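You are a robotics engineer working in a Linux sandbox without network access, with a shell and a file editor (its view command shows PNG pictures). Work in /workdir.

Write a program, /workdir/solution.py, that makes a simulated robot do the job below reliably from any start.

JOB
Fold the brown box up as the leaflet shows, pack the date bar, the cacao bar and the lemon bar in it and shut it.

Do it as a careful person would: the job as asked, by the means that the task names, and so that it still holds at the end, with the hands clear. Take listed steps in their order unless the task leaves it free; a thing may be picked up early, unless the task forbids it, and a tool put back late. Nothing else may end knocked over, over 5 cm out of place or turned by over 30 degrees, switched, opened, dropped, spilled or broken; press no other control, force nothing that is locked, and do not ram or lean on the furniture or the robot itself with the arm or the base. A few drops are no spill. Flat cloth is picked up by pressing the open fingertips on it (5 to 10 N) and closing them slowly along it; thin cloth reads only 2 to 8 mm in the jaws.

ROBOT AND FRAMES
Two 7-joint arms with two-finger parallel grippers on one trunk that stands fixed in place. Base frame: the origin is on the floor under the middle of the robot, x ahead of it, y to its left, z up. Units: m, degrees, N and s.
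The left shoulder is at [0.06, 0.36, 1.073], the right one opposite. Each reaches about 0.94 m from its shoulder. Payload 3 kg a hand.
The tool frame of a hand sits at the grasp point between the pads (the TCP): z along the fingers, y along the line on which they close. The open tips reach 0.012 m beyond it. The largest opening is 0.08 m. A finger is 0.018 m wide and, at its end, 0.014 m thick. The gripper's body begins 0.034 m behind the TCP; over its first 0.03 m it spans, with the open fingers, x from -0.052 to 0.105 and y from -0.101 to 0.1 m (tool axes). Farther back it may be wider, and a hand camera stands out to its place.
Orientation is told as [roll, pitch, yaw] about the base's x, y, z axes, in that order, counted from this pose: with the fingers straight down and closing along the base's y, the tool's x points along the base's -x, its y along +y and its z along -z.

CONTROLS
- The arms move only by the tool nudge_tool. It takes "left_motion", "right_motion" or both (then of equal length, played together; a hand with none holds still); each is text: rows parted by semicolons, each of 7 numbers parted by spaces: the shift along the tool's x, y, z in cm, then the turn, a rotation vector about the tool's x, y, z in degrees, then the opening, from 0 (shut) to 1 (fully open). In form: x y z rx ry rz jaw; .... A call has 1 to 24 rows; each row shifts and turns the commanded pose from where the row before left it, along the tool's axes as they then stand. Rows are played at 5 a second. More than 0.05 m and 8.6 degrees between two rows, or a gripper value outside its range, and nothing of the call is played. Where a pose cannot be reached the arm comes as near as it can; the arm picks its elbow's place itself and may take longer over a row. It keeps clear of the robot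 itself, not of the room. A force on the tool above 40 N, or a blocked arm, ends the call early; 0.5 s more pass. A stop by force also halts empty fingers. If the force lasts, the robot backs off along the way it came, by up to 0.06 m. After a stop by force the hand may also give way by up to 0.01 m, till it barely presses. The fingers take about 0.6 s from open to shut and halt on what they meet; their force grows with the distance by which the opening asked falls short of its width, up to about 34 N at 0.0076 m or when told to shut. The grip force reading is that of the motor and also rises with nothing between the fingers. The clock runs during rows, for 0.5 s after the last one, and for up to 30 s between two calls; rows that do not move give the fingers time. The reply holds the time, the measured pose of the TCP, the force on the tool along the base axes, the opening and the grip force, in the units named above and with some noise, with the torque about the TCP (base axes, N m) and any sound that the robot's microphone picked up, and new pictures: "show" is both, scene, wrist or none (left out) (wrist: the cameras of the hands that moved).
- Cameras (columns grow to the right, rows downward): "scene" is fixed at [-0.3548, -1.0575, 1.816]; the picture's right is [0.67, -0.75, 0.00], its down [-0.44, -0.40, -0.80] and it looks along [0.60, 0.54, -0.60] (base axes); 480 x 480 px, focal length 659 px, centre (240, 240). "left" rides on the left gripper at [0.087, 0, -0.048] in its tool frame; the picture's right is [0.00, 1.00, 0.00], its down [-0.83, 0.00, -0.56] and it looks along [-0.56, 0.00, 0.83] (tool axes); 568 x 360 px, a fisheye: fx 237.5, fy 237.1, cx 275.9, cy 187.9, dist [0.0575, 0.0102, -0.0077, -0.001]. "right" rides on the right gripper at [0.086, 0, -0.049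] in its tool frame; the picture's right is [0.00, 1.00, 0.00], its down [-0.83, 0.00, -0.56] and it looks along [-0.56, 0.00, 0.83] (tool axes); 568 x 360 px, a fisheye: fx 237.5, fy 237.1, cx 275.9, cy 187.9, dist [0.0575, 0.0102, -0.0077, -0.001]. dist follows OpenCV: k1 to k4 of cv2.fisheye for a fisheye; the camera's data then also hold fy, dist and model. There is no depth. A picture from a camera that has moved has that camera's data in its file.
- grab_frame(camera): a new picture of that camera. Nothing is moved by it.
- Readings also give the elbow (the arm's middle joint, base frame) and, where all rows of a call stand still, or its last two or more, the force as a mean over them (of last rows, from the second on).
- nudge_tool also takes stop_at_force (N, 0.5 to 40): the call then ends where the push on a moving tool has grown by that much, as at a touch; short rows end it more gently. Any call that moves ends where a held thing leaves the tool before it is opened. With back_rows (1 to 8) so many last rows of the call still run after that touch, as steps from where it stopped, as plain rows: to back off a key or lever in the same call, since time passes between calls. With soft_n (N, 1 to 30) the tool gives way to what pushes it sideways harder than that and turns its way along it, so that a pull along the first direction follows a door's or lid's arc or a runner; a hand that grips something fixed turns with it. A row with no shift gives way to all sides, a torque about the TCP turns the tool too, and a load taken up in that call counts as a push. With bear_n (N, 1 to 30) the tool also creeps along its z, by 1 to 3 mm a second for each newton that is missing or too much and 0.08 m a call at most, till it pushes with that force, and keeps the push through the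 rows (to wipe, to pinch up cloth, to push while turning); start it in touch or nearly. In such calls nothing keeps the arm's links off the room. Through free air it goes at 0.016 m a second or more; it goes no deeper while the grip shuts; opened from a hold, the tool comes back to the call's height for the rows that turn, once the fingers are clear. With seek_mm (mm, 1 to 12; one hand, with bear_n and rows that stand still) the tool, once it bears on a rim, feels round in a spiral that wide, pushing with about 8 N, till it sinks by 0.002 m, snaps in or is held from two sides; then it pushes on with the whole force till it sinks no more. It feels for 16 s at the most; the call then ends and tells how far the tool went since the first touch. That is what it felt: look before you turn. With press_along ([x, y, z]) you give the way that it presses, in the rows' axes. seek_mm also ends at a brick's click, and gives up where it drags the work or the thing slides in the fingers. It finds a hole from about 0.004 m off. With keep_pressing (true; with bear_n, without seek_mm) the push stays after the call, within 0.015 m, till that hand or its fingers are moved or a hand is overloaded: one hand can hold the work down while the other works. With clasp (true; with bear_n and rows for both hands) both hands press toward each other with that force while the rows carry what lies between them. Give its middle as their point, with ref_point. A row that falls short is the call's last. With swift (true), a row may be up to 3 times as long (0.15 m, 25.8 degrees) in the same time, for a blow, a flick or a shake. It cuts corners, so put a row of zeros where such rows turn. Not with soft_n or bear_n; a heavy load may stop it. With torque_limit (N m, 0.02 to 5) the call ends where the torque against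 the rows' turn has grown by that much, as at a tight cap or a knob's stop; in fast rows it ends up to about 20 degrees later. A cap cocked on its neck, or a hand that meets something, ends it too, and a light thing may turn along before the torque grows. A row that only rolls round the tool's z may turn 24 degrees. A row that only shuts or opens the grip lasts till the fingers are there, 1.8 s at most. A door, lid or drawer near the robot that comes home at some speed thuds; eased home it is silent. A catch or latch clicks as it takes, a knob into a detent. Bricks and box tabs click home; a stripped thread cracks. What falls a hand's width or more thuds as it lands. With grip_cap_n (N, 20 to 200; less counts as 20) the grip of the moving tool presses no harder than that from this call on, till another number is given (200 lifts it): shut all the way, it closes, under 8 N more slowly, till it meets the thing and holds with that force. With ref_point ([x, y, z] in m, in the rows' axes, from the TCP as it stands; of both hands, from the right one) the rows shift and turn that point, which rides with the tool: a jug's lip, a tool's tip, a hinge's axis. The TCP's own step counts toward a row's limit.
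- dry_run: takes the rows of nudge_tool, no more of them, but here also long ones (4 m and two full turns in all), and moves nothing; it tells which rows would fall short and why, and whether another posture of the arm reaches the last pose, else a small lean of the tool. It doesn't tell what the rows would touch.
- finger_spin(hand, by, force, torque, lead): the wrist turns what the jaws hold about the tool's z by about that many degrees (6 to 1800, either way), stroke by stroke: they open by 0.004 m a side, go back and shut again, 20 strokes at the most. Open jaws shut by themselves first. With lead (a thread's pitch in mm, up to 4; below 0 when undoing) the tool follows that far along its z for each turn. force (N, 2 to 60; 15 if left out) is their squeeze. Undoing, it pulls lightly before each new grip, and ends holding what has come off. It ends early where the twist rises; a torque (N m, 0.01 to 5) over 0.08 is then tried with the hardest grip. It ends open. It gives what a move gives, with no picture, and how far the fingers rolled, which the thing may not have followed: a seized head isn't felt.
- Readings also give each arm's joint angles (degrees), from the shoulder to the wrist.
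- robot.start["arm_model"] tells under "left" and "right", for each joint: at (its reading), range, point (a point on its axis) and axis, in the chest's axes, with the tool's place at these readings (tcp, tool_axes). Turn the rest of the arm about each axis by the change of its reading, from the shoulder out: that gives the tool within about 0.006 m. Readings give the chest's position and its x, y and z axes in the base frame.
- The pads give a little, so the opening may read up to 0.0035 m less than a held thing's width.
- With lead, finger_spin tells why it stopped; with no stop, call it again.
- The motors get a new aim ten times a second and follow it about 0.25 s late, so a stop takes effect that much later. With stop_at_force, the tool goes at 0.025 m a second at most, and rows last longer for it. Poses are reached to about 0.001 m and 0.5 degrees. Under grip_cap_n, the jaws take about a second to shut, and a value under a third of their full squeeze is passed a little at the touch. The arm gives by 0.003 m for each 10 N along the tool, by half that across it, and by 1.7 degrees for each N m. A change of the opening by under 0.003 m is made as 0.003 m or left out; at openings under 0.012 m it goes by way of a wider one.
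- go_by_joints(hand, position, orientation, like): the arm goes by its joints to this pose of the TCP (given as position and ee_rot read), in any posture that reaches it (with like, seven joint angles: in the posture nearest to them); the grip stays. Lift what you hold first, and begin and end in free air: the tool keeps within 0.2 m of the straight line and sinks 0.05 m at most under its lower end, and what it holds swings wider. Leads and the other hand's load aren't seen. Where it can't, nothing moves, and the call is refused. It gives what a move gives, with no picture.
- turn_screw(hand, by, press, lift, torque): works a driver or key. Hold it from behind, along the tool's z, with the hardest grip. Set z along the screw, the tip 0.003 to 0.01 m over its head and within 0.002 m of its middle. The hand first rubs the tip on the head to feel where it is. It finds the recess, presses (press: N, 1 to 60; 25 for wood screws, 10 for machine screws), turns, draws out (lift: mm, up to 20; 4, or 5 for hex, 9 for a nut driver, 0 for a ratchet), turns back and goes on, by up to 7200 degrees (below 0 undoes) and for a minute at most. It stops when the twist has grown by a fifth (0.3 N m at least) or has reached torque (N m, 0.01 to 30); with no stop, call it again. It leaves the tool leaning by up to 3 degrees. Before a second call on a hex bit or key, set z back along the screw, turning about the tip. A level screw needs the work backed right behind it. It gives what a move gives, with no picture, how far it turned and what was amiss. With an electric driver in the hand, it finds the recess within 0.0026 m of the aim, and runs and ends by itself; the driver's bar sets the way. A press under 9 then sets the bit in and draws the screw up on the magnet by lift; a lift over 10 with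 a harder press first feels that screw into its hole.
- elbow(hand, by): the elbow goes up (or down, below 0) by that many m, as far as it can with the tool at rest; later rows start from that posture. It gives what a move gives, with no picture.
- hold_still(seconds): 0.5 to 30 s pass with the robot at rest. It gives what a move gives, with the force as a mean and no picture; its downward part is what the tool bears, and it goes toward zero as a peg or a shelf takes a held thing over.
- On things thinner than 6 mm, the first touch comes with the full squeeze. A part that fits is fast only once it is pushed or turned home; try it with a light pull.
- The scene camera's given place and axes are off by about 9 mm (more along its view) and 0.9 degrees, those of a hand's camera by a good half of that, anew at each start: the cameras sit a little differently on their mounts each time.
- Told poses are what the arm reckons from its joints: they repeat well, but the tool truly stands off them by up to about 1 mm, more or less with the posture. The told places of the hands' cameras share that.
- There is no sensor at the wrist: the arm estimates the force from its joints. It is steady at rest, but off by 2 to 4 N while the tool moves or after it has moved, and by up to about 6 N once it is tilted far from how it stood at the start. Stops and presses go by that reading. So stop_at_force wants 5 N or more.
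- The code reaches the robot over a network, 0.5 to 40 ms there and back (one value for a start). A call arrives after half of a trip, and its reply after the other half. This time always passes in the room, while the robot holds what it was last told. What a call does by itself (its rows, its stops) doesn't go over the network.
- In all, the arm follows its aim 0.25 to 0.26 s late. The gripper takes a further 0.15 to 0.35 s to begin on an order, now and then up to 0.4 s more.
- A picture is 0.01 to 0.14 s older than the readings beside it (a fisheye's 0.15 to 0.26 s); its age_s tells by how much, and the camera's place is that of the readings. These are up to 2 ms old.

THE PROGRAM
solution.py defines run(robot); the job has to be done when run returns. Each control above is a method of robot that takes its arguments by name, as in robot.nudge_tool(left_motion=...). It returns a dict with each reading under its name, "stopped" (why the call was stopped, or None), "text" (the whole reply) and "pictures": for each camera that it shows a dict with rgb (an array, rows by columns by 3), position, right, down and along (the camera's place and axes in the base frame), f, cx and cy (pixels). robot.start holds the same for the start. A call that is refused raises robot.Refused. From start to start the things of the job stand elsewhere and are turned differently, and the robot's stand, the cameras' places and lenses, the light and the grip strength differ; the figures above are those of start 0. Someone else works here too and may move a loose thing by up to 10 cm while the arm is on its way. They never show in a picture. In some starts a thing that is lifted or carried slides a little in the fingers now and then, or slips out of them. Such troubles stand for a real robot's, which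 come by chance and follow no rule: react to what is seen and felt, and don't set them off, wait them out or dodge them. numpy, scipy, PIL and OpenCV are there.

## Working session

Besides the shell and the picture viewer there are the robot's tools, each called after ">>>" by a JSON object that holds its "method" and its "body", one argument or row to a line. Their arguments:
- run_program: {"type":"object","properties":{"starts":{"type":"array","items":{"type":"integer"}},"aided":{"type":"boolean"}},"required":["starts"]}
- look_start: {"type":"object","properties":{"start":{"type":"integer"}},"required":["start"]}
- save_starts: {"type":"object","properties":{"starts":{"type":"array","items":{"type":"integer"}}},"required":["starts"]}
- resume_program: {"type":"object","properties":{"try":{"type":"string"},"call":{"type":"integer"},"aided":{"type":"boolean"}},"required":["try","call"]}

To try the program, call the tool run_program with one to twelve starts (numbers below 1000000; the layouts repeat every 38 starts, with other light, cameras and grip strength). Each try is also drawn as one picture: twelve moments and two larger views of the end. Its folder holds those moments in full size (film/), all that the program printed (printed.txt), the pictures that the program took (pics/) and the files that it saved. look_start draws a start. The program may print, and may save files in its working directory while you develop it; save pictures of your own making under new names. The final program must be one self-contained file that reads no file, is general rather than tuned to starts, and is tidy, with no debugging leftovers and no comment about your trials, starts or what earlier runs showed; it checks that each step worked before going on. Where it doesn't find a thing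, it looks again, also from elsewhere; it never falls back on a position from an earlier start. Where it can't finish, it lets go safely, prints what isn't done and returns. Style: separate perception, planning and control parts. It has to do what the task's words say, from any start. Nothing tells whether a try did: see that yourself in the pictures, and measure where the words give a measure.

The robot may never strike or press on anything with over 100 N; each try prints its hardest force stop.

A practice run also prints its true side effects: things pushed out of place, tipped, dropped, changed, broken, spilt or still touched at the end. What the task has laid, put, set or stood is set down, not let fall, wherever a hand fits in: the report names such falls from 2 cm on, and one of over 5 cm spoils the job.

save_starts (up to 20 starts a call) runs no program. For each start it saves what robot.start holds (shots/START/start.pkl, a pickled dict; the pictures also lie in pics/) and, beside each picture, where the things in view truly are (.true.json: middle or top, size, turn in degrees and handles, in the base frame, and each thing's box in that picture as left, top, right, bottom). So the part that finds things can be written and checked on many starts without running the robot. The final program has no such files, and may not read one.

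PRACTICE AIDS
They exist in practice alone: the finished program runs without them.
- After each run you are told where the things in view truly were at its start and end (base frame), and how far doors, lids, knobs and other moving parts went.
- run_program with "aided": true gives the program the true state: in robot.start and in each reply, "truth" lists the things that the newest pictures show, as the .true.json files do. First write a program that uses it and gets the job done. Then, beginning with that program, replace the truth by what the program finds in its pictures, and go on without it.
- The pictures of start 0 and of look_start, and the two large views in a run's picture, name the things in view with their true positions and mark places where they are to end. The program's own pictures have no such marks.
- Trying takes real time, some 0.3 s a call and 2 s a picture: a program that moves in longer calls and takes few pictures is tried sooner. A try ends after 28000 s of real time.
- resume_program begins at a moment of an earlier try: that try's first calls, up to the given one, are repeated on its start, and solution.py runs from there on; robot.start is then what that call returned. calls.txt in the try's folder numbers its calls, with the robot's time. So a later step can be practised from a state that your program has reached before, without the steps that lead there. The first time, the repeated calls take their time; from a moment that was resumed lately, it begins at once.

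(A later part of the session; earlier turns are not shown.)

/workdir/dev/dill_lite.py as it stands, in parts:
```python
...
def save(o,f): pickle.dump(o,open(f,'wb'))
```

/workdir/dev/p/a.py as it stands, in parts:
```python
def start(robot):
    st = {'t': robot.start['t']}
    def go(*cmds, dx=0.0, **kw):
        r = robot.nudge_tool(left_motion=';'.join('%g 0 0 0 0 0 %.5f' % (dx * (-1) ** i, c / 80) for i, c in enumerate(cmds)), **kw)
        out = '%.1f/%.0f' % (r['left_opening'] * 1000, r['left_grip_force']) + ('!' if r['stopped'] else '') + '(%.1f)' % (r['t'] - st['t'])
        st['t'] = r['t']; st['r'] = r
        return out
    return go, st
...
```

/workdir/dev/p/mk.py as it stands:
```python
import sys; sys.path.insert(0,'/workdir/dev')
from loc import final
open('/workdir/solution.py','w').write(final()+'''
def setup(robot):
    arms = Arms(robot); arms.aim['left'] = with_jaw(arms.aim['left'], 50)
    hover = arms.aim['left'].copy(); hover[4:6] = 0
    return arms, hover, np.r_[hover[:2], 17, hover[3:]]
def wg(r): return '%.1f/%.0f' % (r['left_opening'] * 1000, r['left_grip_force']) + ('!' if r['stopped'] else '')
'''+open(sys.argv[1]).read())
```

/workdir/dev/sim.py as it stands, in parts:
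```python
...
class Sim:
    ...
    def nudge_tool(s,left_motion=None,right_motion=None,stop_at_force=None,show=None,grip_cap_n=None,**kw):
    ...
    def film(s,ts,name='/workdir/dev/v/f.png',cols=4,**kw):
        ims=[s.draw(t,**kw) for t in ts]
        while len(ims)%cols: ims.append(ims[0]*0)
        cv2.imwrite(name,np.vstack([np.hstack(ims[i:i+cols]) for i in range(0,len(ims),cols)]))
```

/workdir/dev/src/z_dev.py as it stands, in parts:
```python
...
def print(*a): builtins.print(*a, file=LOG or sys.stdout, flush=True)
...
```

```bash
cd /workdir; cat dev/src/c_plan.py
```

```text
# ------------------------------------------------------------------ planning
# A waypoint is [x, y, z of the TCP, yaw, lean about x, lean about y, opening].
YAW_MIDDLE = {"left": -85.0, "right": 65.0}
LEFT_SHOULDER = np.array([60.0, 360.0, 333.0])
TIP = (0, 0, 12)
CAMERA = (87, 0, -48)
INNER_CORNER = (-8.5, 0, 11.5)
OUTER_CORNER = (7.5, 0, 12)
PRESS = 9.0
ALOFT = 195.0
ROLL_X = -18.0
BAR_OPEN, BAR_SHUT = 50.0, 28.2
BAR_LIFTS = (24.0, 52.5)
PORCH = (0, -170)
BERTH_Y, SPREAD = 4.0, 44.0
CLUTTER_H = 158.0
MARGINS = (4, 1, -3)


def attitude(way):
    return turn([way[4], way[5], 0]) @ turn([0, 0, way[3]]) @ DOWN


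def waypoint(hand, place, at, facing, lean=0.0, toward=None, jaw=0.0, part=TIP):
    """Put `part` of the tool at `at`, the camera side facing one way and the wrist leaning another."""
    yaw = wrap(place.yaw + facing - 180, YAW_MIDDLE[hand])
    tilt = lean * unit(place.yaw + (facing if toward is None else toward) + 90)
    way = np.array([0, 0, 0, yaw, *tilt, jaw], float)
    way[:3] = place.world(at) - attitude(way) @ part
    return way


def raised(way, by):
    return way + [0, 0, by, 0, 0, 0, 0]


def shifted(way, place, by):
    return way + np.r_[place.axes @ by, np.zeros(4)]


def with_jaw(way, jaw):
    return np.append(way[:6], jaw)


def subdivide(start, path, step, spin):
    """Waypoints through the path that lie no more than a step and a spin apart."""
    ways = []
    for goal in path:
        change = goal - start
        n = int(np.ceil(max(np.linalg.norm(change[:3]) / step, 1.05 * np.linalg.norm(change[3:6]) / spin, 1e-3)))
        ways += [with_jaw(start + change * (i + 1) / n, goal[6]) for i in range(n)]
        start = goal
    return ways


def overlook(hand, at, facing, lean=22.0, height=290.0):
    """The hand's camera above a point; the more the wrist leans away from it, the more steeply it looks down."""
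    return waypoint(hand, ROOM, (min(at[0], 630), at[1], height), facing, lean, facing + 180, 56, CAMERA)


def vantages(shift):
    """Three poses from which the left hand sees the table beside the box."""
    return [overlook("left", np.add(at, shift), facing, lean, 330)
            for at, facing, lean in (((570, 0), 195, 0), ((590, 150), 170, 0), ((630, 80), 180, -14))]


def nearest_bar(scene, depth=np.inf):
    """How far to the right the loose bars reach that lie within `depth` of the table's edge."""
    corners = [bar_block(bar) for name, bar in scene.bars.items() if name in scene.loose]
    return min([points[:, 1].min() for points in corners if points[:, 0].min() < scene.edge + depth], default=0.0)


def lane(scene):
    """The y at which the box can be worked on clear of the bars."""
    return min(-200.0, nearest_bar(scene) - 150, nearest_bar(scene, 160) - 200)


def near_side(box):
    """The side of the flat box that faces the robot, and the spot along it at which to lift it."""
    side = 1 if box.axes[0, 0] < 0 else -1
    return side, side * np.interp(wrap(box.yaw, 0, 180), [-30, 0, 20], [10, -35, -48])


def station(scene, name):
    """Where the box has to lie for a step, so that the panel in question overhangs the table's edge."""
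    edge, y = scene.edge, lane(scene)
    square = 180 * round(scene.box.yaw / 180)
    flat = Place(0, 0, np.clip(scene.box.yaw, square - 30, square + 30))
    side, along = near_side(flat)
    rim, room = flat.world((side * 119, along)), 190 if side > 0 else 300
    return {
        "side": Place(edge - 36 - rim[0], min(-200, nearest_bar(scene) - room), flat.yaw),
        "front": Place(min(edge + 6, 530), y, 270),
        "roll": Place(edge + 98, min(-188, nearest_bar(scene) - 135), 165),
        "lid": Place(edge + 180, y, 90),
        "pack": Place(min(edge + 78, 603), min(-145, nearest_bar(scene, 220) - 115), 163),
    }[name]


def outcomes_of(crease, *bends):
    """The bends at which a crease may come to rest, the wanted one first."""
    return [{crease: bend} for bend in bends]


def hold_down(hand, box, at, facing, lean, skew=0.0):
    """Shut fingers bearing on flat card."""
    toward = facing + np.degrees(np.arctan2(skew, lean))
    corner = (7.5, -13 * np.sign(skew), 12)
    return waypoint(hand, box, (*at, CARD - PRESS), facing, np.hypot(lean, skew), toward, part=corner)


def ease_down(hold):
    return [raised(hold, z) for z in np.arange(PRESS + 3, -1, -3)]


def fold_path(hand, box, hinge, outward, length, stop, end_lean, skew=0.0):
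    """Get under an overhanging panel, carry it round and crease it flat on its parent."""
    def way(uz, lean):
        at = hinge + uz[0] * unit(outward)
        toward = outward + np.degrees(np.arctan2(skew, lean))
        corner = (-8.5, -13 * np.sign(skew), 11.5)
        return waypoint(hand, box, (*at, uz[1]), outward, np.hypot(lean, skew), toward, part=corner)

    def face(angle, radius, push=0.0):
        return radius * unit(angle) + (CARD / 2 - push) * unit(angle - 90) + [0, CARD / 2]

    ramp = 30.0
    below = 12 * unit(270 - ramp)
    enter = [way((length + 9, 15), ramp), way((length + 9, -15), ramp), way((length - 5, -15), ramp)]
    lift = [way(face(a, length) + below, ramp) for a in range(0, 61, 12)]
    over = []
    for a in np.linspace(60, stop, round((stop - 60) / 15) + 1)[1:]:
        share = (a - 60) / (stop - 60)
        radius = length + np.interp(a, [120, 180], [-12, 2] if length > 40 else [-11, 8])
        push = np.interp(a, [60, 135, 165, 180], [1, 4, 3, 4] if length > 40 else [1, 4, 2, -3])
        over.append(way(face(a, radius, push), ramp + (end_lean - ramp) * share))
    if stop > 90:
        leave = [face(a, length - 8) for a in (150, 120, 90) if a < stop] + [(length - 2, length + 12)]
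    else:
        leave = [face(55, length - 8), (length, length / 2), (length + 5, length)]
    return enter, lift, over, [way(uz, end_lean) for uz in leave]


def astride(hand, box, side, at, lean, jaw, back=0.0, spin=0.0):
    """Jaws across a side wall that leans outward, ready for a spin; `at` is (inward, along the box, up the wall)."""
    facing = wrap(box.yaw + 90 + spin / 2, 235, 180) - box.yaw - spin / 2
    point = turn([0, side * lean, 0]) @ [-side * at[0], at[1], at[2]] + [side * SIDE_X, 0, CARD / 2]
    return waypoint(hand, box, point, facing, np.hypot(lean, back), np.degrees(np.arctan2(back, side * lean)), jaw)


def ear_path(hand, box, side, end):
    """Sweep an ear round with one finger, then pinch it flat on the side wall."""
    def way(inward, along, lean, jaw=44.0, up=22.0):
        return astride(hand, box, side, (inward, end * (EAR_Y - along), up), lean, jaw)

    enter = [way(-68, -38, 6, up=60), way(-68, -38, 6, up=24)]
    sweep = [way(*p) for p in ((-34, -40, 8), (-15, -32, 11), (-3, -15, 14), (1, 5, 14), (1, 24, 14))]
    pinch = [way(1, 24, 14, 0)] * 4
    leave = [way(1, 24, 14)] * 3 + [way(3, 0, 14), way(3, -22, 14), way(3, -22, 14, up=60)]
    return enter, sweep, pinch, leave


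def slide_path(grip, box, route):
    """The waypoints of a hand that takes the box along the route."""
    path, last = [], box
    for goal in route:
        n = int(max(abs(goal.yaw - last.yaw) / 7.5, np.linalg.norm(goal.xy - last.xy) / 15)) + 1
        for share in np.arange(1, n + 1) / n:
            place = Place(*(last.xy + (goal.xy - last.xy) * share), last.yaw + (goal.yaw - last.yaw) * share)
            spin = place.yaw - box.yaw
            tilt = turn([0, 0, spin])[:2, :2] @ grip[4:6]
            path.append(np.r_[place.world(box.local(grip[:3])), grip[3] + spin, tilt, grip[6]])
        last = goal
    return path


def side_grip(hand, box, side, end, lean=18.0, jaw=50.0, up=20.0):
    """A hold on a side wall near one end, the wrist leaning out past that end."""
    return astride(hand, box, side, (0, end * 42, up), lean, jaw, end * 12)


def roll_path(box, creased):
    """Push the front wall upright, turn the inner wall over its top and fork it down inside.

    A wall that is already creased at its top stands less high, so the fingers then pass lower.
    """
    jaw = 31.0
    inward = np.sign(attitude(waypoint("left", box, (0, 0, 0), 0))[:, 1] @ box.axes[:, 1])

    def way(uz, lean, across, opening=jaw):
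        height = min(uz[1], 0.3 * uz[1] + 38.5) if creased else uz[1]
        return waypoint("left", box, (ROLL_X, -WALL_Y - uz[0], height), 0, lean, -90, opening, (0, inward * across, 12))

    back = jaw / 2 + 13.5
    enter = way((102, 37), 10, back)
    lift = [way(uz, lean, back) for uz, lean in (((84, 38), 12), ((72, 44), 17), ((58, 56), 27))]
    lift += [way(uz, 32, back) for uz in ((44, 66), (30, 73), (15, 77), (1, 78))]
    over = [way(uz, lean, back) for uz, lean in (((-14, 77), 32), ((-26, 73), 32), ((-36, 65), 31), ((-42, 54), 30))]
    over.append(way((0.5, 30), 25, -jaw / 2))
    down = [way((0.5, z), lean, -jaw / 2) for z, lean in ((27, 18), (23, 9), (19, 0), (7, 0))]
    pinch = way((-TOP_L / 2, 8), 0, 0, 0)
    return enter, lift, over, down, pinch


def lid_face(hinge, angle, radius):
    """A point of the lid's outer face, behind and above the foot of the back wall."""
    return np.array([0, CARD / 2 + hinge]) + radius * unit(angle) + CARD / 2 * unit(angle - 90)


def back_path(box, x, start):
    """Get under the end of the lid and bring it upright together with the back wall."""
    def way(uz):
        return waypoint("right", box, (x, WALL_Y + uz[0], uz[1]), 90, 30, part=INNER_CORNER)

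    length, below = BACK_L + LID_L, 14 * unit(240)
    first = lid_face(0, start, length) + below
    enter = [way((length + 24, 60)), way((length + 24, 30)), way((length + 14, first[1])), way(first)]
    lift = [way(lid_face(0, a, length) + below) for a in np.linspace(start, 55, 6)]
    lift += [way(lid_face(0, a, length - 16)) for a in (65, 77, 90)]
    leave = [way(lid_face(0, a, length - 16)) for a in (75, 60)]
    leave += [way(lid_face(0, a, length) + below) for a in (45, 30, 20)]
    return enter, lift, leave + [way((length + 20, 60))]


def on_lid(box, at, lean, across):
    """The right hand, open along the box, with a point of its front finger at `at` (behind the back wall, up)."""
    facing, jaw = 0, 57.0
    ahead = -np.sign(attitude(waypoint("right", box, (0, 0, 0), facing))[:, 1] @ box.axes[:, 1])
    part = (0, ahead * (jaw / 2 + across), 12)
    return waypoint("right", box, (0, WALL_Y + at[0], at[1]), facing, lean, 90, jaw, part)


def lid_path(box, start):
    """Raise the back wall by the end of the lid, then bring the lid over till the rear finger backs the wall."""
    length, below = BACK_L + LID_L, 10 * unit(261)
    first = lid_face(0, start, length) + below
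    enter = [on_lid(box, first + step, 30, 13) for step in ((22, 25), (22, 0), (8, 0))]
    lift = [on_lid(box, lid_face(0, a, length) + below, 30, 13) for a in np.linspace(start, 60, 4)]
    lift += [on_lid(box, lid_face(0, a, length - 16), 30, 13) for a in (70, 80, 90)]
    lift += [on_lid(box, lid_face(BACK_L, 180 - gape, radius), 32, 13) for gape, radius in ((75, 104), (60, 88))]
    lower = [on_lid(box, lid_face(BACK_L, 180 - gape, radius), 34, 13)
             for gape, radius in ((48, 72), (40, 65), (33, 63))]
    return enter, lift, lower + [over_lid(box, a) for a in (27, 22)]


def over_lid(box, gape, push=2.5):
    """One finger on the nearly shut lid, the other behind the back wall."""
    lean, radius = (np.interp(gape, [0, 10, 22, 27], v) for v in ([15, 25, 34, 34], [53, 52, 51.5, 51]))
    return raised(on_lid(box, lid_face(BACK_L, 180 - gape, radius), lean, 0), -push)


def at_flap(box, gape, bend, radius=20.0):
    """The left hand on the flap while that is bent by `bend` on a lid that stands open by `gape`."""
    angle = 180 - gape + bend
    y, z = [WALL_Y, CARD / 2 + BACK_L] + LID_L * unit(180 - gape) + radius * unit(angle) + CARD / 2 * unit(angle - 90)
    return waypoint("left", box, (0, y, z), 270, 22, part=INNER_CORNER)


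def on_front(box):
    """The left hand bearing on the top of the front wall."""
    return waypoint("left", box, (0, -69, 46.5 - PRESS + 3), 270, 34, part=OUTER_CORNER)


def hand_points(jaw):
    """Points on the hand that face the table, in the tool's axes."""
    fingers = [(x, side * (jaw / 2 + y), z) for side in SIDES for x in (-9, 0, 9)
               for y, z in ((0, 12), (7, 12), (14, 12), (20, -4), (26, -22))]
    body = [(side * x, y, z) for side in SIDES for y in range(-100, 101, 10) for x, z in ((18, -31), (31, -85))]
    camera = [(x, side * 17, -44) for side in SIDES for x in range(-55, 116, 10)]
    wrist = [(*55 * unit(angle), z) for angle in range(0, 360, 20) for z in (-100, -160)]
    return np.array(fingers + body + camera + wrist)


def wrist_joint(way):
    """The middle of the left arm's wrist joint in this pose, and its axis, which points to the forearm's side."""
    along = attitude(way)[:, 2]
    arm = way[:3] - 207 * along - LEFT_SHOULDER
    across = arm - (arm @ along) * along
    across /= np.linalg.norm(across)
    return way[:3] - 207 * along - 88 * across, np.cross(across, along)


def within_reach(way, spare):
    """Whether the left arm can take this pose without stretching or twisting to its ends."""
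    arm = wrist_joint(way)[0] - LEFT_SHOULDER
    twist = way[3] + 180 - np.degrees(np.arctan2(arm[1], arm[0]))
    return np.linalg.norm(arm) < 708 - spare and spare - 5 < twist < 275 - spare


class Relief:
    """How high things stand around one bar, each taken to be wider than it is by a margin."""

    def __init__(self, scene, name, margin):
        self.chart, self.margin = scene.chart, margin
        self.heights = CLUTTER_H * (self.chart.distance(scene.clutter) < 6 + margin)
        bars = [bar_block(bar) for key, bar in scene.bars.items() if key != name]
        for solid in bars + plates(scene.box, scene.bends):
            self.heights = np.maximum(self.heights, self.chart.paint([solid], max(margin, 1)) * (solid[:, 2].max() + 1))

    def overlap(self, points):
        return np.sum(points[..., 2] < self.chart.read(self.heights, points))

    def admits(self, path):
        """Whether the left hand can go along the path, which keeps one attitude and opening."""
        if not all(within_reach(way, self.margin) for way in path):
            return False
        points = hand_points(path[0][6]) @ attitude(path[0]).T
        middle, axis = wrist_joint(path[0])
        housing = middle - path[0][:3] + np.outer(np.arange(-50, 131, 20), axis) - [0, 0, 48]
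        points = np.vstack([points, housing])
        return not any(self.overlap(way[:3] + points) for way in [path[0], *subdivide(path[0], path[1:], 12, 8)])


def pick_path(relief, bar, box):
    """A grasp across the bar and a low way from there to the front of the box, or None."""
    for lift in BAR_LIFTS:
        for facing in wrap(bar.yaw + 90, 110, 180) + np.array([0, 180]):
            grasp = waypoint("left", ROOM, (*bar.xy, 5), facing, jaw=BAR_OPEN)
            porch = waypoint("left", ROOM, (*box.world(PORCH), 5 + lift), facing, jaw=BAR_OPEN)
            path = [grasp, raised(grasp, lift), porch]
            load, route = bar_points(bar) - grasp[:3], subdivide(path[1], [porch], 12, 8)
            if relief.admits(path) and not any(relief.overlap(way[:3] + load) for way in route):
                return path
    return None


def bar_points(bar):
    return bar.world([(x, y, 0) for x in np.linspace(-BAR_W, BAR_W, 5) / 2 for y in np.linspace(-BAR_L, BAR_L, 11) / 2])


def presses(bar):
    """Poses in which the lowest corner of a fingertip bears on the bar's top, the surest first."""
    spots = [(0, 0)] + [(x, y) for x in (0, -9, 9) for y in (-31, 31)]
    choices = product((0, 70), spots, (12, 20, 28, 35, 41), range(90, 271, 18), range(-30, 270, 15))
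    for jaw, at, lean, toward, facing in choices:
        way = waypoint("left", ROOM, bar.world((*at, BAR_H - 3)), facing, lean, toward, jaw, (0, 0, 0))
        corners = np.array([(x, side * (jaw / 2 + 13), 12) for x in (-8, 8) for side in SIDES]) @ attitude(way).T
        yield shifted(way, ROOM, -corners[corners[:, 2].argmin()])


def free_spots(scene, name, margin):
    """The shifts, the shortest first, that slide a bar freely to where it can be grasped."""
    bar, tight, wide = scene.bars[name], Relief(scene, name, margin), Relief(scene, name, margin + 8)
    shifts = Chart((-300, -300), (300, 300), 15.0).points.reshape(-1, 3)
    points = bar_points(bar)
    for shift in shifts[np.argsort(np.linalg.norm(shifts, axis=1))[1:]]:
        spot = Place(*bar.xy + shift[:2], bar.yaw)
        if spot.xy[0] < scene.edge + 55 or wide.overlap(points + shift):
            continue
        rubs = max(tight.overlap(points + shift * share) for share in np.linspace(0, 1, 12)) > tight.overlap(points)
        if not rubs and pick_path(wide, spot, scene.box):
            yield shift


def pull_path(scene, name, margin):
    """A way to draw a bar by its top to where it can be grasped: the first pose and the shift, or None."""
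    relief = Relief(scene, name, margin)
    shifts = list(islice(free_spots(scene, name, margin), 40))
    for press in presses(scene.bars[name]):
        if relief.admits([press, raised(press, 60)]):
            for shift in shifts:
                if relief.admits([press, shifted(press, ROOM, shift)]):
                    return press, shift
    return None


def next_move(scene):
    """The first loose bar that can be got at, and either the path that takes it or the pull that frees it.

    A bar that lies askew in the box has to be put right before any other.
    """
    inside = np.abs(scene.box.local(scene.bars[scene.loose[0]].xy)).max() < SIDE_X
    for margin, name in product(MARGINS, scene.loose[:1] if inside else scene.loose):
        pick = pick_path(Relief(scene, name, MARGINS[0]), scene.bars[name], scene.box)
        pull = None if pick else pull_path(scene, name, margin)
        if pick or pull:
            return name, pick, pull
    raise Trouble("the %s bar cannot be reached" % scene.loose[0])


def in_box(box, x, jaw, lift=0.0):
    """The left hand at the height at which it sets a bar on the box's floor."""
    return waypoint("left", box, (x, BERTH_Y, CARD + 5.5 + lift), 270, jaw=jaw)


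def beside_bar(box, x, lift=0.0):
    """The left hand low in the box, its fingers spread along it so that they push a bar square."""
    return waypoint("left", box, (x, BERTH_Y, CARD + 5.5 + lift), 0, jaw=SPREAD)


def berth(scene, name):
    """Where across the box a bar lies, or None unless it lies lengthwise within it."""
    bar = scene.bars[name]
    x, y = scene.box.local(bar.xy)
    return x if abs(x) < 66 and abs(y) < 24 and abs(wrap(bar.yaw - scene.box.yaw, 0, 180)) < 15 else None




def in_lids_way(box, bar):
    """Whether a bar reaches to where a wing or the flap has to go in."""
    corners = box.local(bar_block(bar))
    return np.abs(corners[:, 0]).max() > WING_X - 2 or corners[:, 1].min() < -57


def inward_path(box, bar):
    """Press on a bar with spread fingertips and draw it away from the walls, a little farther than it has to go."""
    bar = Place(*bar.xy, wrap(bar.yaw, box.yaw, 180))
    goal = Place(*box.world((np.clip(box.local(bar.xy)[0], -45, 45), BERTH_Y)), box.yaw - (bar.yaw - box.yaw) / 2)
    press = waypoint("left", bar, (0, 0, CARD + BAR_H - 4), 0, jaw=SPREAD)
    return [press] + slide_path(press, bar, [goal])
```

```bash
cd /workdir; grep -h -A3 "JAW" runs/085*/log.txt | grep -E "JAW|picked|over|placed" | cut -c1-170 | head -90; cat dev/src/z_dev.py | head -50
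```

```text
      . JAW 28.0 27.575 ; areas [0.] ; share 0.96
      . JAW 27.799999999999997 27.325 ; areas [0.] ; share 0.94
      . JAW 28.299999999999997 27.825 ; areas [0.] ; share 0.94
      . JAW 28.299999999999997 27.825 ; areas [0.] ; share 0.95
      . JAW 27.599999999999998 27.325 ; areas [0.] ; share 0.94
      . JAW 28.5 28.075 ; areas [0.] ; share 0.95
      . JAW 28.1 27.575 ; areas [0.] ; share 0.93
      . JAW 28.6 28.075 ; areas [0.] ; share 0.92
      . JAW 28.6 28.075 ; areas [0.] ; share 0.91
      . JAW 28.5 27.825 ; areas [0.] ; share 0.91
      . JAW 28.5 28.075 ; areas [0.] ; share 0.91
      . JAW 27.7 27.325 ; areas [0.] ; share 0.84
      . JAW 27.900000000000002 27.575 ; areas [0.] ; share 0.92
      . JAW 28.5 28.075 ; areas [0.] ; share 0.94
      . JAW 28.5 28.075 ; areas [0.] ; share 0.94
      . JAW 28.6 28.075 ; areas [0.] ; share 0.93
      . JAW 28.6 28.2 ; areas [0.] ; share 0.93
      . JAW 27.900000000000002 27.575 ; UNWOUND left [24.9, -7.0, -2.8, 138.0, -0.2, 48.9, 22.5] ; UNWOUND right [1.3, -7.5, -23.4, 137.8, -4.1, 49.3, -19.0] ; areas [0.]
      . JAW 27.900000000000002 27.575 ; areas [0.] ; share 0.93
      . JAW 28.6 28.2 ; UNWOUND left [23.9, -7.0, -1.6, 138.0, 0.0, 49.1, 22.4] ; UNWOUND right [1.4, -7.5, -23.4, 137.9, -4.0, 49.2, -19.4] ; areas [0.] ; share 0.93
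      . JAW 28.0 27.575 ; UNWOUND left [21.4, -7.0, 0.9, 138.1, -0.1, 48.9, 22.4] ; UNWOUND right [0.1, -7.5, -22.2, 138.0, -3.9, 49.0, -19.6] ; areas [0.] ; share 0.96
      . JAW 28.0 27.575 ; UNWOUND left [19.4, -7.0, 2.8, 138.0, 0.4, 49.0, 21.9] ; UNWOUND right [1.7, -7.6, -23.8, 138.0, -4.0, 49.2, -19.4] ; areas [0.] ; share 0.96
      . JAW 28.0 27.575 ; UNWOUND left [19.4, -7.1, 2.8, 138.2, 0.5, 48.7, 21.7] ; UNWOUND right [0.6, -7.6, -22.7, 138.1, -4.0, 48.9, -19.6] ; areas [0.] ; share 0.94
      . JAW 27.7 27.325 ; UNWOUND left [17.7, -7.0, 4.4, 138.0, 0.7, 49.0, 21.7] ; UNWOUND right [2.8, -7.7, -24.8, 138.0, -4.2, 49.1, -19.2] ; areas [0.] ; share 0.95
      . JAW 27.7 27.325 ; UNWOUND left [17.8, -7.0, 4.5, 138.0, 0.6, 49.1, 21.8] ; UNWOUND right [1.5, -7.5, -23.5, 137.8, -4.0, 49.4, -19.2] ; areas [0.] ; share 0.94
      . JAW 28.1 27.825 ; areas [0.] ; share 0.94
      . JAW 28.1 27.575 ; UNWOUND left [9.8, -7.2, 12.4, 138.1, 1.9, 48.9, 20.8] ; UNWOUND right [-3.1, -7.4, -19.0, 137.9, -3.1, 49.2, -19.8] ; areas [0.] ; share 0.93
      . JAW 28.6 28.2 ; areas [0.] ; share 0.93
      . JAW 27.799999999999997 27.45 ; areas [0.] ; share 0.95


FIRST, LAST = 0, 99
STATE = None
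VERB = 1
import pickle, base64, sys, time
TRUTH = {}; NOTES = []
Place.__repr__ = lambda self: "(%.1f, %.1f, %.1f deg)" % (*self.xy, self.yaw)
def local(robot): return type(robot).__name__ == 'Sim'
import builtins
LOG = None
def print(*a): builtins.print(*a, file=LOG or sys.stdout, flush=True)
def debug(*a): NOTES.append(' '.join(str(x) for x in a))
def flush():
    if NOTES and VERB: print('      .', ' ; '.join(NOTES)[:900])
    NOTES.clear()
def debug_halt(): print('  > HALT', sys.exc_info()[1])
def take(T):
    for k in [k for k in TRUTH if k.startswith('brown box ')]: del TRUTH[k]
    for t in T: TRUTH[t['name']] = t
def true_place(n):
    b = TRUTH.get(n)
    return b and Place(b['centre'][0] * 1000, b['centre'][1] * 1000, b['yaw'])
def short(k): return ''.join(w[0] for w in k.replace('lid ', '').split())
def debug_reply(arms):
    if LOG: JOINTS.write('%.1f %s\n' % (arms.reply['t'], ' '.join('%g' % v for k in ('_joint angles', '_contact_force') for h in HANDS for v in arms.reply[h + k]))); JOINTS.flush()
    for ln in arms.reply['text'].split('\n'):
        if not ln.startswith(('stops so far', 't:', 'left_', 'right_', 'chest', 'left joints', 'right joints')): print('  >', ln[:200])
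def debug_look(job):
    s = job.scene; t = true_place('brown box'); out = '    LOOK t %.0f %s' % (job.arms.reply['t'], s.box)
    if t: out += ' err(%.1f %.1f %.1f)' % (*(s.box.xy - t.xy), wrap(s.box.yaw - t.yaw))
    for k, v in s.bends.items():
        n = TRUTH.get('brown box ' + {'flap': 'lid flap'}.get(k, k.replace('wing', 'lid wing')))
        if abs(s.fitted[k] - v) > 4 or n and abs(n['now'] - v) > 4: out += ' %s=%.0f/%.0f/%s' % (short(k), v, s.fitted[k], n and round(n['now']))
    print(out); flush()
def debug_bars(job):
    out = '    BARS'
    for n, b in job.scene.bars.items():
        t = true_place(n + ' bar'); out += ' %s%s' % (n[0], b)
        if t: out += 'e(%.1f %.1f %.0f)' % (*(b.xy - t.xy), wrap(b.yaw - t.yaw, 0, 180))
    print(out); flush()
def debug_packed(job):
    s = job.scene
    print('    PACKED', ' '.join('%s(%.0f %.0f %.0f)m%.1f' % (n[0], *s.box.local(b.xy), wrap(b.yaw - s.box.yaw, 0, 180), np.abs(s.box.local(bar_block(b))[:, 0]).max()) for n, b in s.bars.items()))
def report(job, tag, cam=None):
    a = job.arms; out = '%-9s t %.1f' % (tag, a.reply['t'])
    for h in HANDS:
        e = a.measured(h) - a.aim[h]; f = a.reply[h + '_contact_force']
        out += ' | %s e(%.1f %.1f %.1f) F(%.1f %.1f %.1f) w%.1f g%.0f' % (h[0], *e[:3], *f, a.opening(h), a.reply[h + '_grip_force']) + (' q' + ','.join('%.0f' % v for v in a.reply[h + '_joint angles']) if VERB > 1 else '')
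    if VERB: print(out)
```

```bash
cd /workdir; cat runs/086*/printed.txt | head -60; echo; cat runs/072*/printed.txt | head -40; cat dev/p/a.py | tail -30
```

```text
0.024 [0.6529, 0.1264, 0.757]
27.9/0(1.3) 27.9/0(0.7) 49.9/0(1.1)

33.5 33.7/0.1  33.7/0.1  33.7/0.1  33.7/0.0
33.25 33.3/1.8>33.3/2.8(z9)  33.7/1.5>33.7/2.0  33.7/0.1  33.7/0.0
33.0 33.3/3.0>33.0/2.8(z8)  33.0/0.1  33.0/0.1  33.0/0.0
32.75 33.0/0.0  33.0/0.0  33.0/0.1  33.0/0.1
32.5 32.0/0.1  32.0/0.1  32.0/0.1  32.0/0.0
32.25 32.0/0.0  32.0/0.1  32.0/0.0  32.0/0.0
32.0 32.0/0.1  32.0/0.2  32.0/0.0  32.0/0.0
31.75 32.0/0.0  32.0/0.1  32.0/0.1  32.0/0.1
31.5 30.9/0.1  30.9/0.0  30.9/0.1  30.9/0.1
31.25 30.9/0.0  30.9/0.0  30.9/0.1  30.9/0.0
def start(robot):
    st = {'t': robot.start['t']}
    def go(*cmds, dx=0.0, **kw):
        r = robot.nudge_tool(left_motion=';'.join('%g 0 0 0 0 0 %.5f' % (dx * (-1) ** i, c / 80) for i, c in enumerate(cmds)), **kw)
        out = '%.1f/%.0f' % (r['left_opening'] * 1000, r['left_grip_force']) + ('!' if r['stopped'] else '') + '(%.1f)' % (r['t'] - st['t'])
        st['t'] = r['t']; st['r'] = r
        return out
    return go, st
def to_bar(robot, st, x, y, yaw):
    arms = Arms(robot); arms.reply = st['r']; arms.settle('left'); here = arms.aim['left'] = with_jaw(arms.aim['left'], 50)
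    g = [g for g in (waypoint('left', ROOM, (x, y, 5), f, jaw=50) for f in wrap(yaw + 90, 110, 180) + np.array([0, 180])) if within_reach(g, -3)]
    g = min(g, key=lambda w: abs(w[3] - here[3]))
    arms.play({'left': [raised(here, 60), raised(g, 60), g]}, 20); st['t'] = arms.reply['t']
def run(robot):
    go, st = start(robot)
    print(robot.start['left_opening'], robot.start['left_position'])
    for c in (31, 28.5, 26, 23.5, 21, 18.5):
        print('date cap', c, go(c, grip_cap_n=20), go(c, c, c, c, dx=0.05), go(50))
    go(50, grip_cap_n=200)
    to_bar(robot, st, 762, 66, 70)
    print('cacao', go(25, 25), go(50), go(25, 25), go(50))
    short = lambda s: s.split('(')[0] + ('L' if float(s.split('(')[1][:-1]) > 1.4 else '')
    for cap in (200, 20):
        go(50, grip_cap_n=cap)
        for c in np.arange(32.0, 26.9, -0.3):
            out = []
            for k in range(3):
                out.append(short(go(c)) + '>' + short(go(c, c, dx=0.05))); go(50 - 3.3 * k)
            print(cap, round(c, 1), ' '.join(out))
```

```bash
cd /workdir; for r in runs/085*; do echo $r; grep -E "^(picked|over  |placed)|JAW|held|BARS" $r/log.txt | awk '/picked/{p=1} p' | grep -v BARS | sed -E 's/e\([^)]*\) F\([^)]*\)//g; s/\| r .*//; s/; (UNW|areas).*//' | tr -s ' ' | tr '\n' '|' | cut -c1-700; echo; done; ls dev/p; ls /tmp/*.sh /tmp/*.py
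```

```text
runs/085_start146
picked t 667.8 | l w30.7 g14 |over t 673.8 | l w30.7 g13 |placed t 679.0 | l w38.7 g0 | . JAW 28.0 27.575 |picked t 744.6 | l w31.0 g17 |over t 752.5 | l w31.0 g17 |placed t 757.7 | l w39.0 g0 | . JAW 27.799999999999997 27.325 |picked t 815.2 | l w31.5 g17 |over t 819.8 | l w31.5 g17 |placed t 825.0 | l w39.5 g0 | . JAW 28.299999999999997 27.825 |

runs/085_start147
picked t 582.9 | l w31.7 g10 |over t 590.5 | l w31.7 g10 |placed t 595.5 | l w38.6 g0 | . JAW 28.299999999999997 27.825 |picked t 644.8 | l w31.7 g12 |over t 649.9 | l w31.7 g12 |placed t 654.9 | l w38.9 g0 | . JAW 27.599999999999998 27.325 |picked t 719.8 | l w31.3 g10 |over t 725.8 | l w31.3 g9 |placed t 731.1 | l w39.1 g0 | . JAW 28.5 28.075 |

runs/085_start148
picked t 563.5 | l w29.4 g10 |over t 570.2 | l w29.4 g11 |placed t 575.2 | l w39.4 g0 | . JAW 28.1 27.575 |picked t 640.1 | l w30.8 g15 |over t 647.5 | l w30.8 g16 |placed t 652.5 | l w38.9 g0 | . JAW 28.6 28.075 |picked t 707.9 | l w31.3 g17 |over t 715.2 | l w31.3 g18 |placed t 720.4 | l w39.4 g0 | . JAW 28.6 28.075 |

runs/085_start149
picked t 553.6 | l w30.8 g13 |over t 558.1 | l w30.8 g13 |placed t 563.3 | l w38.6 g0 | . JAW 28.5 27.825 |picked t 621.2 | l w31.2 g15 |over t 627.5 | l w31.2 g15 |placed t 632.5 | l w39.0 g0 | . JAW 28.5 28.075 |picked t 692.6 | l w31.6 g15 |over t 697.5 | l w31.6 g15 |placed t 702.7 | l w38.6 g0 | . JAW 27.7 27.325 |

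runs/085_start160
picked t 579.2 | l w28.8 g7 |over t 585.5 | l w28.8 g6 |placed t 590.5 | l w38.7 g0 | . JAW 27.900000000000002 27.575 |picked t 651.5 | l w30.4 g16 |over t 659.2 | l w30.4 g16 |placed t 664.4 | l w38.4 g0 | . JAW 28.5 28.075 |picked t 726.3 | l w31.3 g21 |over t 733.1 | l w31.3 g22 |placed t 738.4 | l w39.1 g0 | . JAW 28.5 28.075 |

runs/085_start179
picked t 561.2 | l w30.3 g12 |over t 570.3 | l w30.3 g12 |placed t 575.4 | l w39.1 g0 | . JAW 28.6 28.075 |picked t 632.6 | l w30.9 g18 |over t 638.9 | l w30.9 g18 |placed t 644.0 | l w39.1 g0 | . JAW 28.6 28.2 |picked t 692.4 | l w27.9 g0 | . JAW 27.900000000000002 27.575 |picked t 737.8 | l w30.9 g24 |over t 745.2 | l w30.9 g23 |placed t 750.2 | l w39.1 g0 | . JAW 27.900000000000002 27.575 |

runs/085_start180
picked t 565.5 | l w28.0 g0 | . JAW 28.6 28.2 |picked t 607.9 | l w28.0 g0 | . JAW 28.0 27.575 |picked t 648.4 | l w28.0 g0 | . JAW 28.0 27.575 |picked t 691.4 | l w28.7 g0 | . JAW 28.0 27.575 |picked t 733.1 | l w27.7 g0 | . JAW 27.7 27.325 |picked t 775.3 | l w27.7 g0 | . JAW 27.7 27.325 |

runs/085_start184
picked t 580.9 | l w31.3 g9 |over t 587.1 | l w31.3 g9 |placed t 592.1 | l w39.2 g0 | . JAW 28.1 27.825 |picked t 655.4 | l w31.6 g11 | > stopped in row 4 (left hand): the held thing left the tool; the commanded pose is now the measured one| > HALT stopped in row 4 (left hand): the held thing left the tool; the commanded pose is now the measured one| . JAW 28.1 27.575 |picked t 714.6 | l w31.6 g10 |over t 722.4 | l w31.6 g10 |placed t 727.6 | l w38.6 g0 | . JAW 28.6 28.2 |picked t 787.8 | l w32.1 g12 |over t 792.3 | l w31.9 g12 |placed t 797.4 | l w38.9 g0 | . JAW 27.799999999999997 27.45 |

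a.py
g.py
lib.py
mk.py
t.py
/tmp/cs.py
/tmp/e.py
/tmp/e2.py
/tmp/e3.py
/tmp/ends.py
/tmp/f.py
/tmp/f.sh
/tmp/fit.py
/tmp/j.py
/tmp/l.py
/tmp/l.sh
/tmp/m.py
/tmp/m2.py
/tmp/p.py
/tmp/p1.py
/tmp/r.sh
/tmp/s.sh
/tmp/st.sh
/tmp/t.py
/tmp/t1.py
/tmp/v1.py
/tmp/v2.py
/tmp/x.py
/tmp/x_grip.py
/tmp/y.py
/tmp/z.py
```

```bash
cd /workdir; ls runs/072*; tail -5 runs/072*/calls.txt | cut -c1-200; sed -n 290,300p runs/085_start180/calls.txt | cut -c1-260
cat dev/p/g.py > dev/p/a.py; cat >> dev/p/a.py <<'EOF'
def run(robot):
    go, st = start(robot)
    print(robot.start['left_opening'], robot.start['left_position'])
    def mv(z, c, n=3, x=0):
        r = robot.nudge_tool(left_motion=';'.join(['%g 0 %g 0 0 0 %.5f' % (x / 10 / n, -z / 10 / n, c / 80)] * n))
        st['t'] = r['t']; st['r'] = r
        return '%.1f/%.1f' % (r['left_opening'] * 1000, r['left_grip_force']) + ('!' + r['stopped'][-40:] if r['stopped'] else '')
    for c in np.arange(35, 28, -0.5):
        a = go(c + 5)
        b = go(c, c, c); f = st['r']['left_grip_force']
        print(c, a, b, f)
        if f > 1.5: break
    for k in range(6):
        print(mv(24, c), mv(0, c, 5, 40), mv(0, c, 5, -40), mv(-24, c))
        print('  again', go(c + 5), go(c, c, c), st['r']['left_grip_force'])
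    print(go(50))
EOF
python3 dev/p/mk.py dev/p/a.py
```

```text
calls.txt
film
film.png
pics
printed.txt
solution.py
382 664.8 s nudge_tool
383 665.7 s nudge_tool
384 666.8 s nudge_tool
385 667.9 s nudge_tool
386 669.0 s nudge_tool
290 554.2 s nudge_tool
291 555.7 s nudge_tool
292 557.2 s nudge_tool
293 558.8 s nudge_tool
294 560.2 s nudge_tool
295 561.7 s nudge_tool
296 563.1 s nudge_tool
297 564.8 s nudge_tool
298 565.5 s nudge_tool
299 567.0 s nudge_tool
300 568.3 s nudge_tool
```

>>> {"method": "resume_program", "body": {
  "try": "085_start180",
  "call": 296,
  "aided": true
}}

```text
start 180: the program ran to its end; ended at 622 s after 47 calls; force stops 0; side effects: none; picture: runs/088_start180/film.png
truly, at the start (base frame, m): brown box middle [0.675, -0.139, 0.741], turned 172.0 degrees; date bar middle [0.665, 0.169, 0.749], turned 80.0 degrees; brown box inside top [0.674, -0.141, 0.743], turned 172.0 degrees; cacao bar middle [0.762, 0.066, 0.749], turned 70.0 degrees; lemon bar middle [0.769, 0.19, 0.749], turned 7.0 degrees; pothos cutting middle [0.669, 0.285, 0.824], turned -20.0 degrees; pothos cutting middle [0.723, 0.285, 0.824], turned 20.0 degrees; glass tube middle [0.669, 0.375, 0.813], turned -90.0 degrees; pothos cutting middle [0.777, 0.285, 0.824], turned -5.0 degrees; glass tube middle [0.723, 0.375, 0.813], turned -90.0 degrees; brown box right back ear middle [0.56, -0.217, 0.741], turned to 0.0 degrees (shut 90.0, open 0.0); brown box right side middle [0.572, -0.125, 0.741], turned to 0.0 degrees (shut 90.0, open 0.0); cutting holder middle [0.75, 0.285, 0.777], turned -90.0 degrees; pothos cutting middle [0.831, 0.285, 0.824], turned 10.0 degrees; glass tube middle [0.777, 0.375, 0.813], turned -90.0 degrees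; brown box right lid wing middle [0.557, -0.309, 0.741], turned to 0.0 degrees (shut 90.0, open 0.0)
truly, at the end (base frame, m): brown box middle [0.604, -0.147, 0.741], turned 163.0 degrees; date bar middle [0.651, 0.127, 0.749], turned 79.0 degrees; brown box inside top [0.604, -0.149, 0.743], turned 163.0 degrees; cacao bar middle [0.762, 0.066, 0.749], turned 70.0 degrees; lemon bar middle [0.769, 0.19, 0.749], turned 7.0 degrees; pothos cutting middle [0.669, 0.285, 0.824], turned -20.0 degrees; cutting holder middle [0.75, 0.285, 0.777], turned -90.0 degrees; pothos cutting middle [0.723, 0.285, 0.824], turned 20.0 degrees; brown box lid flap middle [0.539, -0.365, 0.841], turned to 62.2 degrees (shut 90.0, open 0.0); brown box front wall middle [0.625, -0.078, 0.763], turned to 89.3 degrees (shut 90.0, open 0.0); brown box wall top middle [0.624, -0.081, 0.785], turned to 88.8 degrees (shut 90.0, open 0.0); brown box inner wall middle [0.623, -0.085, 0.763], turned to 90.2 degrees (shut 90.0, open 0.0); pothos cutting middle [0.777, 0.285, 0.824], turned -5.0 degrees; brown box left front ear middle [0.677, -0.097, 0.763], turned to 89.5 degrees (shut 90.0, open 0.0); pothos cutting middle [0.831, 0.285, 0.824], turned 10.0 degrees; glass tube middle [0.669, 0.375, 0.813], turned -90.0 degrees
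truly, parts that move: brown box right back ear turns from 90 (shut) to 0 (open) degrees: 0 at the start, 0 to 0 on the way, 0 at the end; brown box right side turns from 90 (shut) to 0 (open) degrees: 0 at the start, 0 to 0 on the way, 0 at the end; brown box right lid wing turns from 90 (shut) to 0 (open) degrees: 0 at the start, 0 to 0 on the way, 0 at the end; brown box lid flap turns from 90 (shut) to 0 (open) degrees: 62.2 at the start, 62.2 to 62.2 on the way, 62.2 at the end; brown box front wall turns from 90 (shut) to 0 (open) degrees: 89.3 at the start, 89.3 to 89.3 on the way, 89.3 at the end; brown box wall top turns from 90 (shut) to 0 (open) degrees: 88.8 at the start, 88.8 to 88.8 on the way, 88.8 at the end; brown box inner wall turns from 90 (shut) to 0 (open) degrees: 90.2 at the start, 90.2 to 90.2 on the way, 90.2 at the end; brown box left front ear turns from 90 (shut) to 0 (open) degrees: 89.5 at the start, 89.5 to 89.5 on the way, 89.5 at the end
0.0496 [0.6531, 0.1265, 0.7569]
35.0 39.6/0(1.1) 34.6/0(1.3) 0.1
34.5 39.6/0(0.9) 34.6/0(1.6) 0.0
34.0 38.6/0(0.9) 33.6/0(1.3) 0.1
33.5 38.6/0(0.9) 33.6/0(1.5) 0.0
33.0 37.6/0(0.9) 33.2/3!(1.5) 2.8
33.3/3.2 33.3/3.0 33.3/2.3 33.2/2.4
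  again 38.2/0(0.9) 31.8/5(1.3) 5.3
31.8/5.1 31.8/5.6 31.8/5.5 31.8/5.4
  again 37.8/0(1.1) 33.5/3(1.5) 2.9
33.5/3.0 33.5/2.4 33.5/2.9 33.5/2.6
  again 38.5/0(0.9) 31.8/5(1.3) 5.4
31.8/4.9 31.8/5.2 31.8/5.7 31.8/6.0
  again 37.8/0(1.1) 33.5/3(1.3) 2.8
33.5/2.6 33.5/2.9 33.5/2.8 33.5/2.5
  again 38.5/0(1.0) 31.8/5(1.7) 5.0
31.8/5.1 31.8/5.4 31.8/5.6 31.8/5.6
  again 37.8/0(0.9) 33.4/3(1.5) 2.7
50.4/0(0.9)
```

```bash
cd /workdir; tail -22 runs/072*/solution.py; head -3 runs/072*/calls.txt; cat runs/073*/printed.txt | head -30; tail -22 runs/073*/solution.py
```

```text
def wg(r): return '%.1f/%.0f' % (r['left_opening'] * 1000, r['left_grip_force']) + ('!' if r['stopped'] else '')
def run(robot):
    arms = Arms(robot); g = with_jaw(arms.aim['left'], 50); arms.aim['left'] = g.copy(); g[4:6] = 0
    def rd(): return '%.1f/%.1f' % (arms.opening('left'), arms.reply['left_grip_force'])
    def go(p, *a):
        try: arms.play({'left': p}, *a, carrying=True)
        except Halt as e: return '!'
        return ''
    def bar():
        return [np.array(t['centre']) * 1000 for t in robot.grab_frame(camera='left')['truth'] if t['name'] == 'date bar'][0]
    out = []; rng = np.random.default_rng(1)
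    for order in np.repeat(np.arange(33.5, 31.2, -0.25), 4):
        h = with_jaw(g, order)
        s = go([h]); a = rd() + s
        if arms.reply['left_grip_force'] > 1:
            far = raised(h, 40) + [-30, -60, 0, -40, 0, 0, 0]
            s = go([raised(h, 24), far], 20); a += '>' + rd() + s
            if len(out) % 4 == 0: a += '(z%.0f)' % (bar()[2] - 740 - 40)
            go([raised(h, 24)], 20); go([h], 10)
        out.append((order, a))
        go([with_jaw(g, rng.uniform(39, 44))])
    for i in range(0, len(out), 4): print(out[i][0], '  '.join(o[1] for o in out[i:i + 4]))
1 2.2 s nudge_tool
2 3.1 s nudge_tool
3 5.4 s nudge_tool
33.25 33.3/1.8(0.9s Fz3) 33.3/2.8(2.2s Fz0) 33.3/2.3(0.8s Fz-1)!stopped in row 3 (left hand): the held thing left the tool;  33.3/1.8(1.7s Fz1) 40.1/0.0(1.1s Fz1)
33.25 33.7/1.2(1.1s Fz1) 33.7/1.2(2.1s Fz-0) 33.7/1.1(1.8s Fz-0) 33.3/0.6(1.1s Fz0) 41.5/0.1(1.3s Fz0)
33.25 33.7/0.2(5.5s Fz0) 43.5/0.1(1.1s Fz0)
33.25 33.7/0.0(5.5s Fz0) 41.5/0.1(0.9s Fz0)
33.0 33.0/1.8(1.1s Fz1) 33.0/1.7(2.2s Fz-0) 33.0/2.9(1.7s Fz-1) 33.3/3.4(1.1s Fz1) 41.1/0.1(0.9s Fz1)
33.0 32.0/6.2(0.9s Fz1) 32.0/5.1(2.1s Fz-0) 32.0/5.7(1.7s Fz2) 32.0/5.6(1.1s Fz0) 38.8/0.1(1.0s Fz0)
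33.0 33.3/1.5(1.1s Fz1) 33.3/2.7(2.1s Fz0) 33.3/2.7(1.7s Fz0) 33.0/1.5(1.1s Fz1) 42.8/0.0(0.9s Fz1)
33.0 33.3/0.5(1.1s Fz1) 41.1/0.0(1.1s Fz1)
    return arms, hover, np.r_[hover[:2], 17, hover[3:]]
def wg(r): return '%.1f/%.0f' % (r['left_opening'] * 1000, r['left_grip_force']) + ('!' if r['stopped'] else '')
def run(robot):
    arms = Arms(robot); g = with_jaw(arms.aim['left'], 50); arms.aim['left'] = g.copy(); g[4:6] = 0
    log = []
    def go(p, *a):
        t = arms.reply['t']; s = ''
        try: arms.play({'left': p}, *a, carrying=True)
        except Halt as e: s = '!' + str(e)[:60]
        log.append('%.1f/%.1f(%.1fs Fz%.0f)%s' % (arms.opening('left'), arms.reply['left_grip_force'], arms.reply['t'] - t, arms.reply['left_contact_force'][2], s))
    n = 0; rng = np.random.default_rng(1)
    for order in np.repeat(np.arange(33.5, 32.9, -0.25), 4):
        h = with_jaw(g, order); log.clear()
        go([h])
        if arms.reply['left_grip_force'] > 1:
            far = raised(h, 40) + [-30, -60, 0, -40, 0, 0, 0]
            go([raised(h, 24), far], 20)
            if n % 4 == 0: robot.grab_frame(camera='left')
            go([raised(h, 24)], 20); go([h], 10)
        n += 1
        go([with_jaw(g, rng.uniform(39, 44))])
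        if n > 4: print(order, ' '.join(log))
```

```bash
cd /workdir; ls runs/072*/film runs/072*/pics | head -40; python3 -c "
from PIL import Image
import glob
f=glob.glob('runs/072*/film.png')[0]
im=Image.open(f); print(im.size); im.thumbnail((1400,1400)); im.save('dev/v/a.png')"
```

```text
runs/072_start179/film:
00_568s.png
01_568s.png
02_599s.png
03_599s.png
04_599s.png
05_630s.png
06_630s.png
07_664s.png
08_664s.png
09_664s.png
10_669s.png
11_669s.png

runs/072_start179/pics:
354_left.json
354_left.png
370_left.json
370_left.png
(1280, 1000)
```

View /workdir/dev/v/a.png

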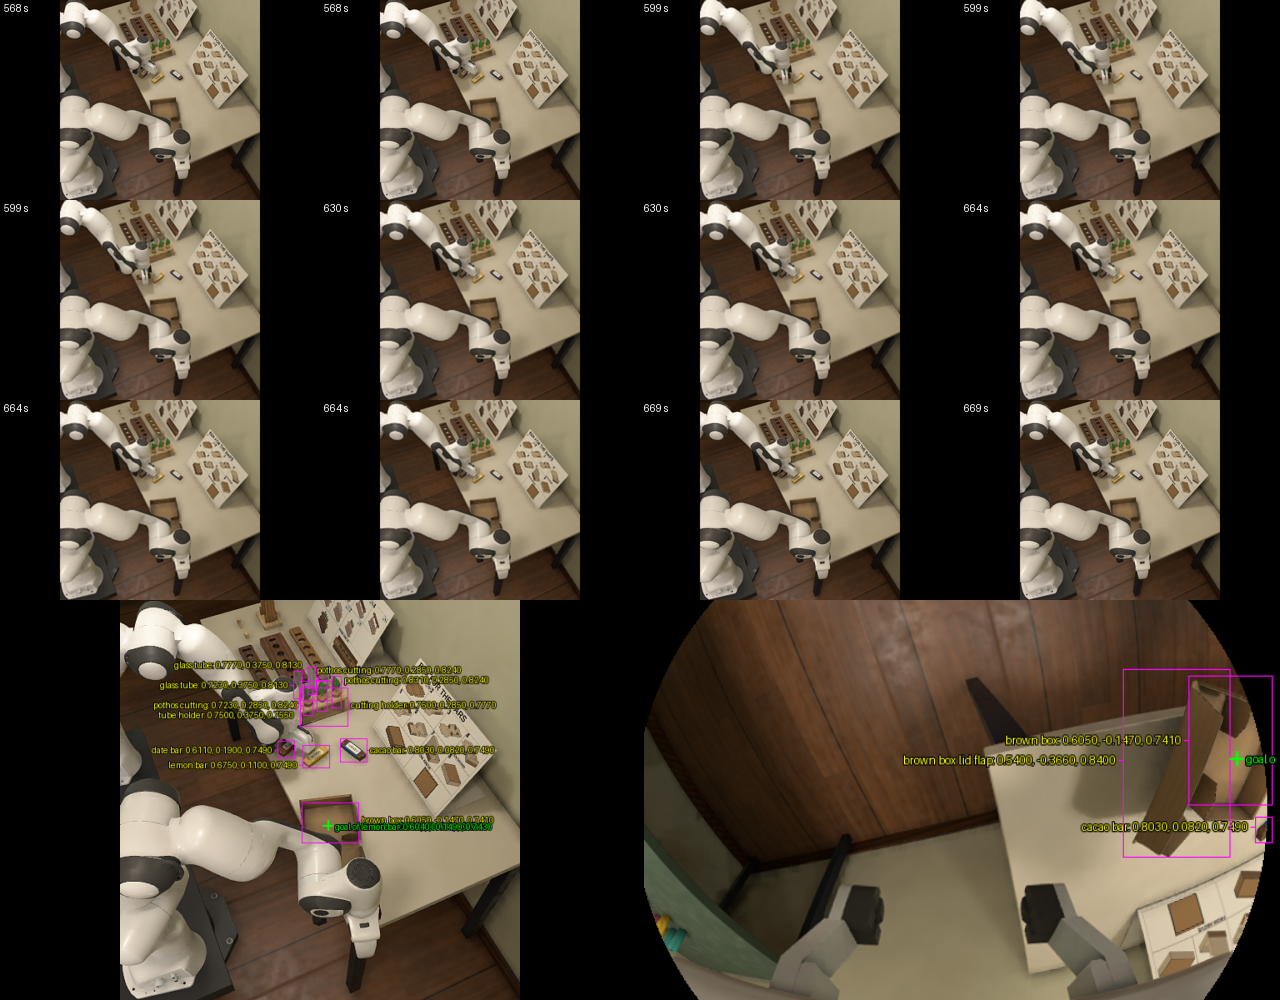

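```bash
cd /workdir; cat dev/p/g.py > dev/p/a.py; cat >> dev/p/a.py <<'EOF'
def run(robot):
    go, st = start(robot)
    rng = np.random.default_rng(1)
    for name, kw in (('moving', dict(dx=0.05)), ('still', {})):
        for c in (32.0, 31.5, 31.0, 30.5):
            out = []
            for k in range(7):
                o = rng.uniform(38, 50)
                go(o)
                out.append(go(*[c] * 6, **kw) if kw else go(c))
                if st['r']['left_grip_force'] < 1:
                    out.append(go(c, c, dx=0.05))
                    if st['r']['left_grip_force'] < 1: print(name, c, ' '.join(out)); go(50); return
            print(name, c, ' '.join(out))
    print(go(50))
EOF
python3 dev/p/mk.py dev/p/a.py
```

```text
(no output)
```

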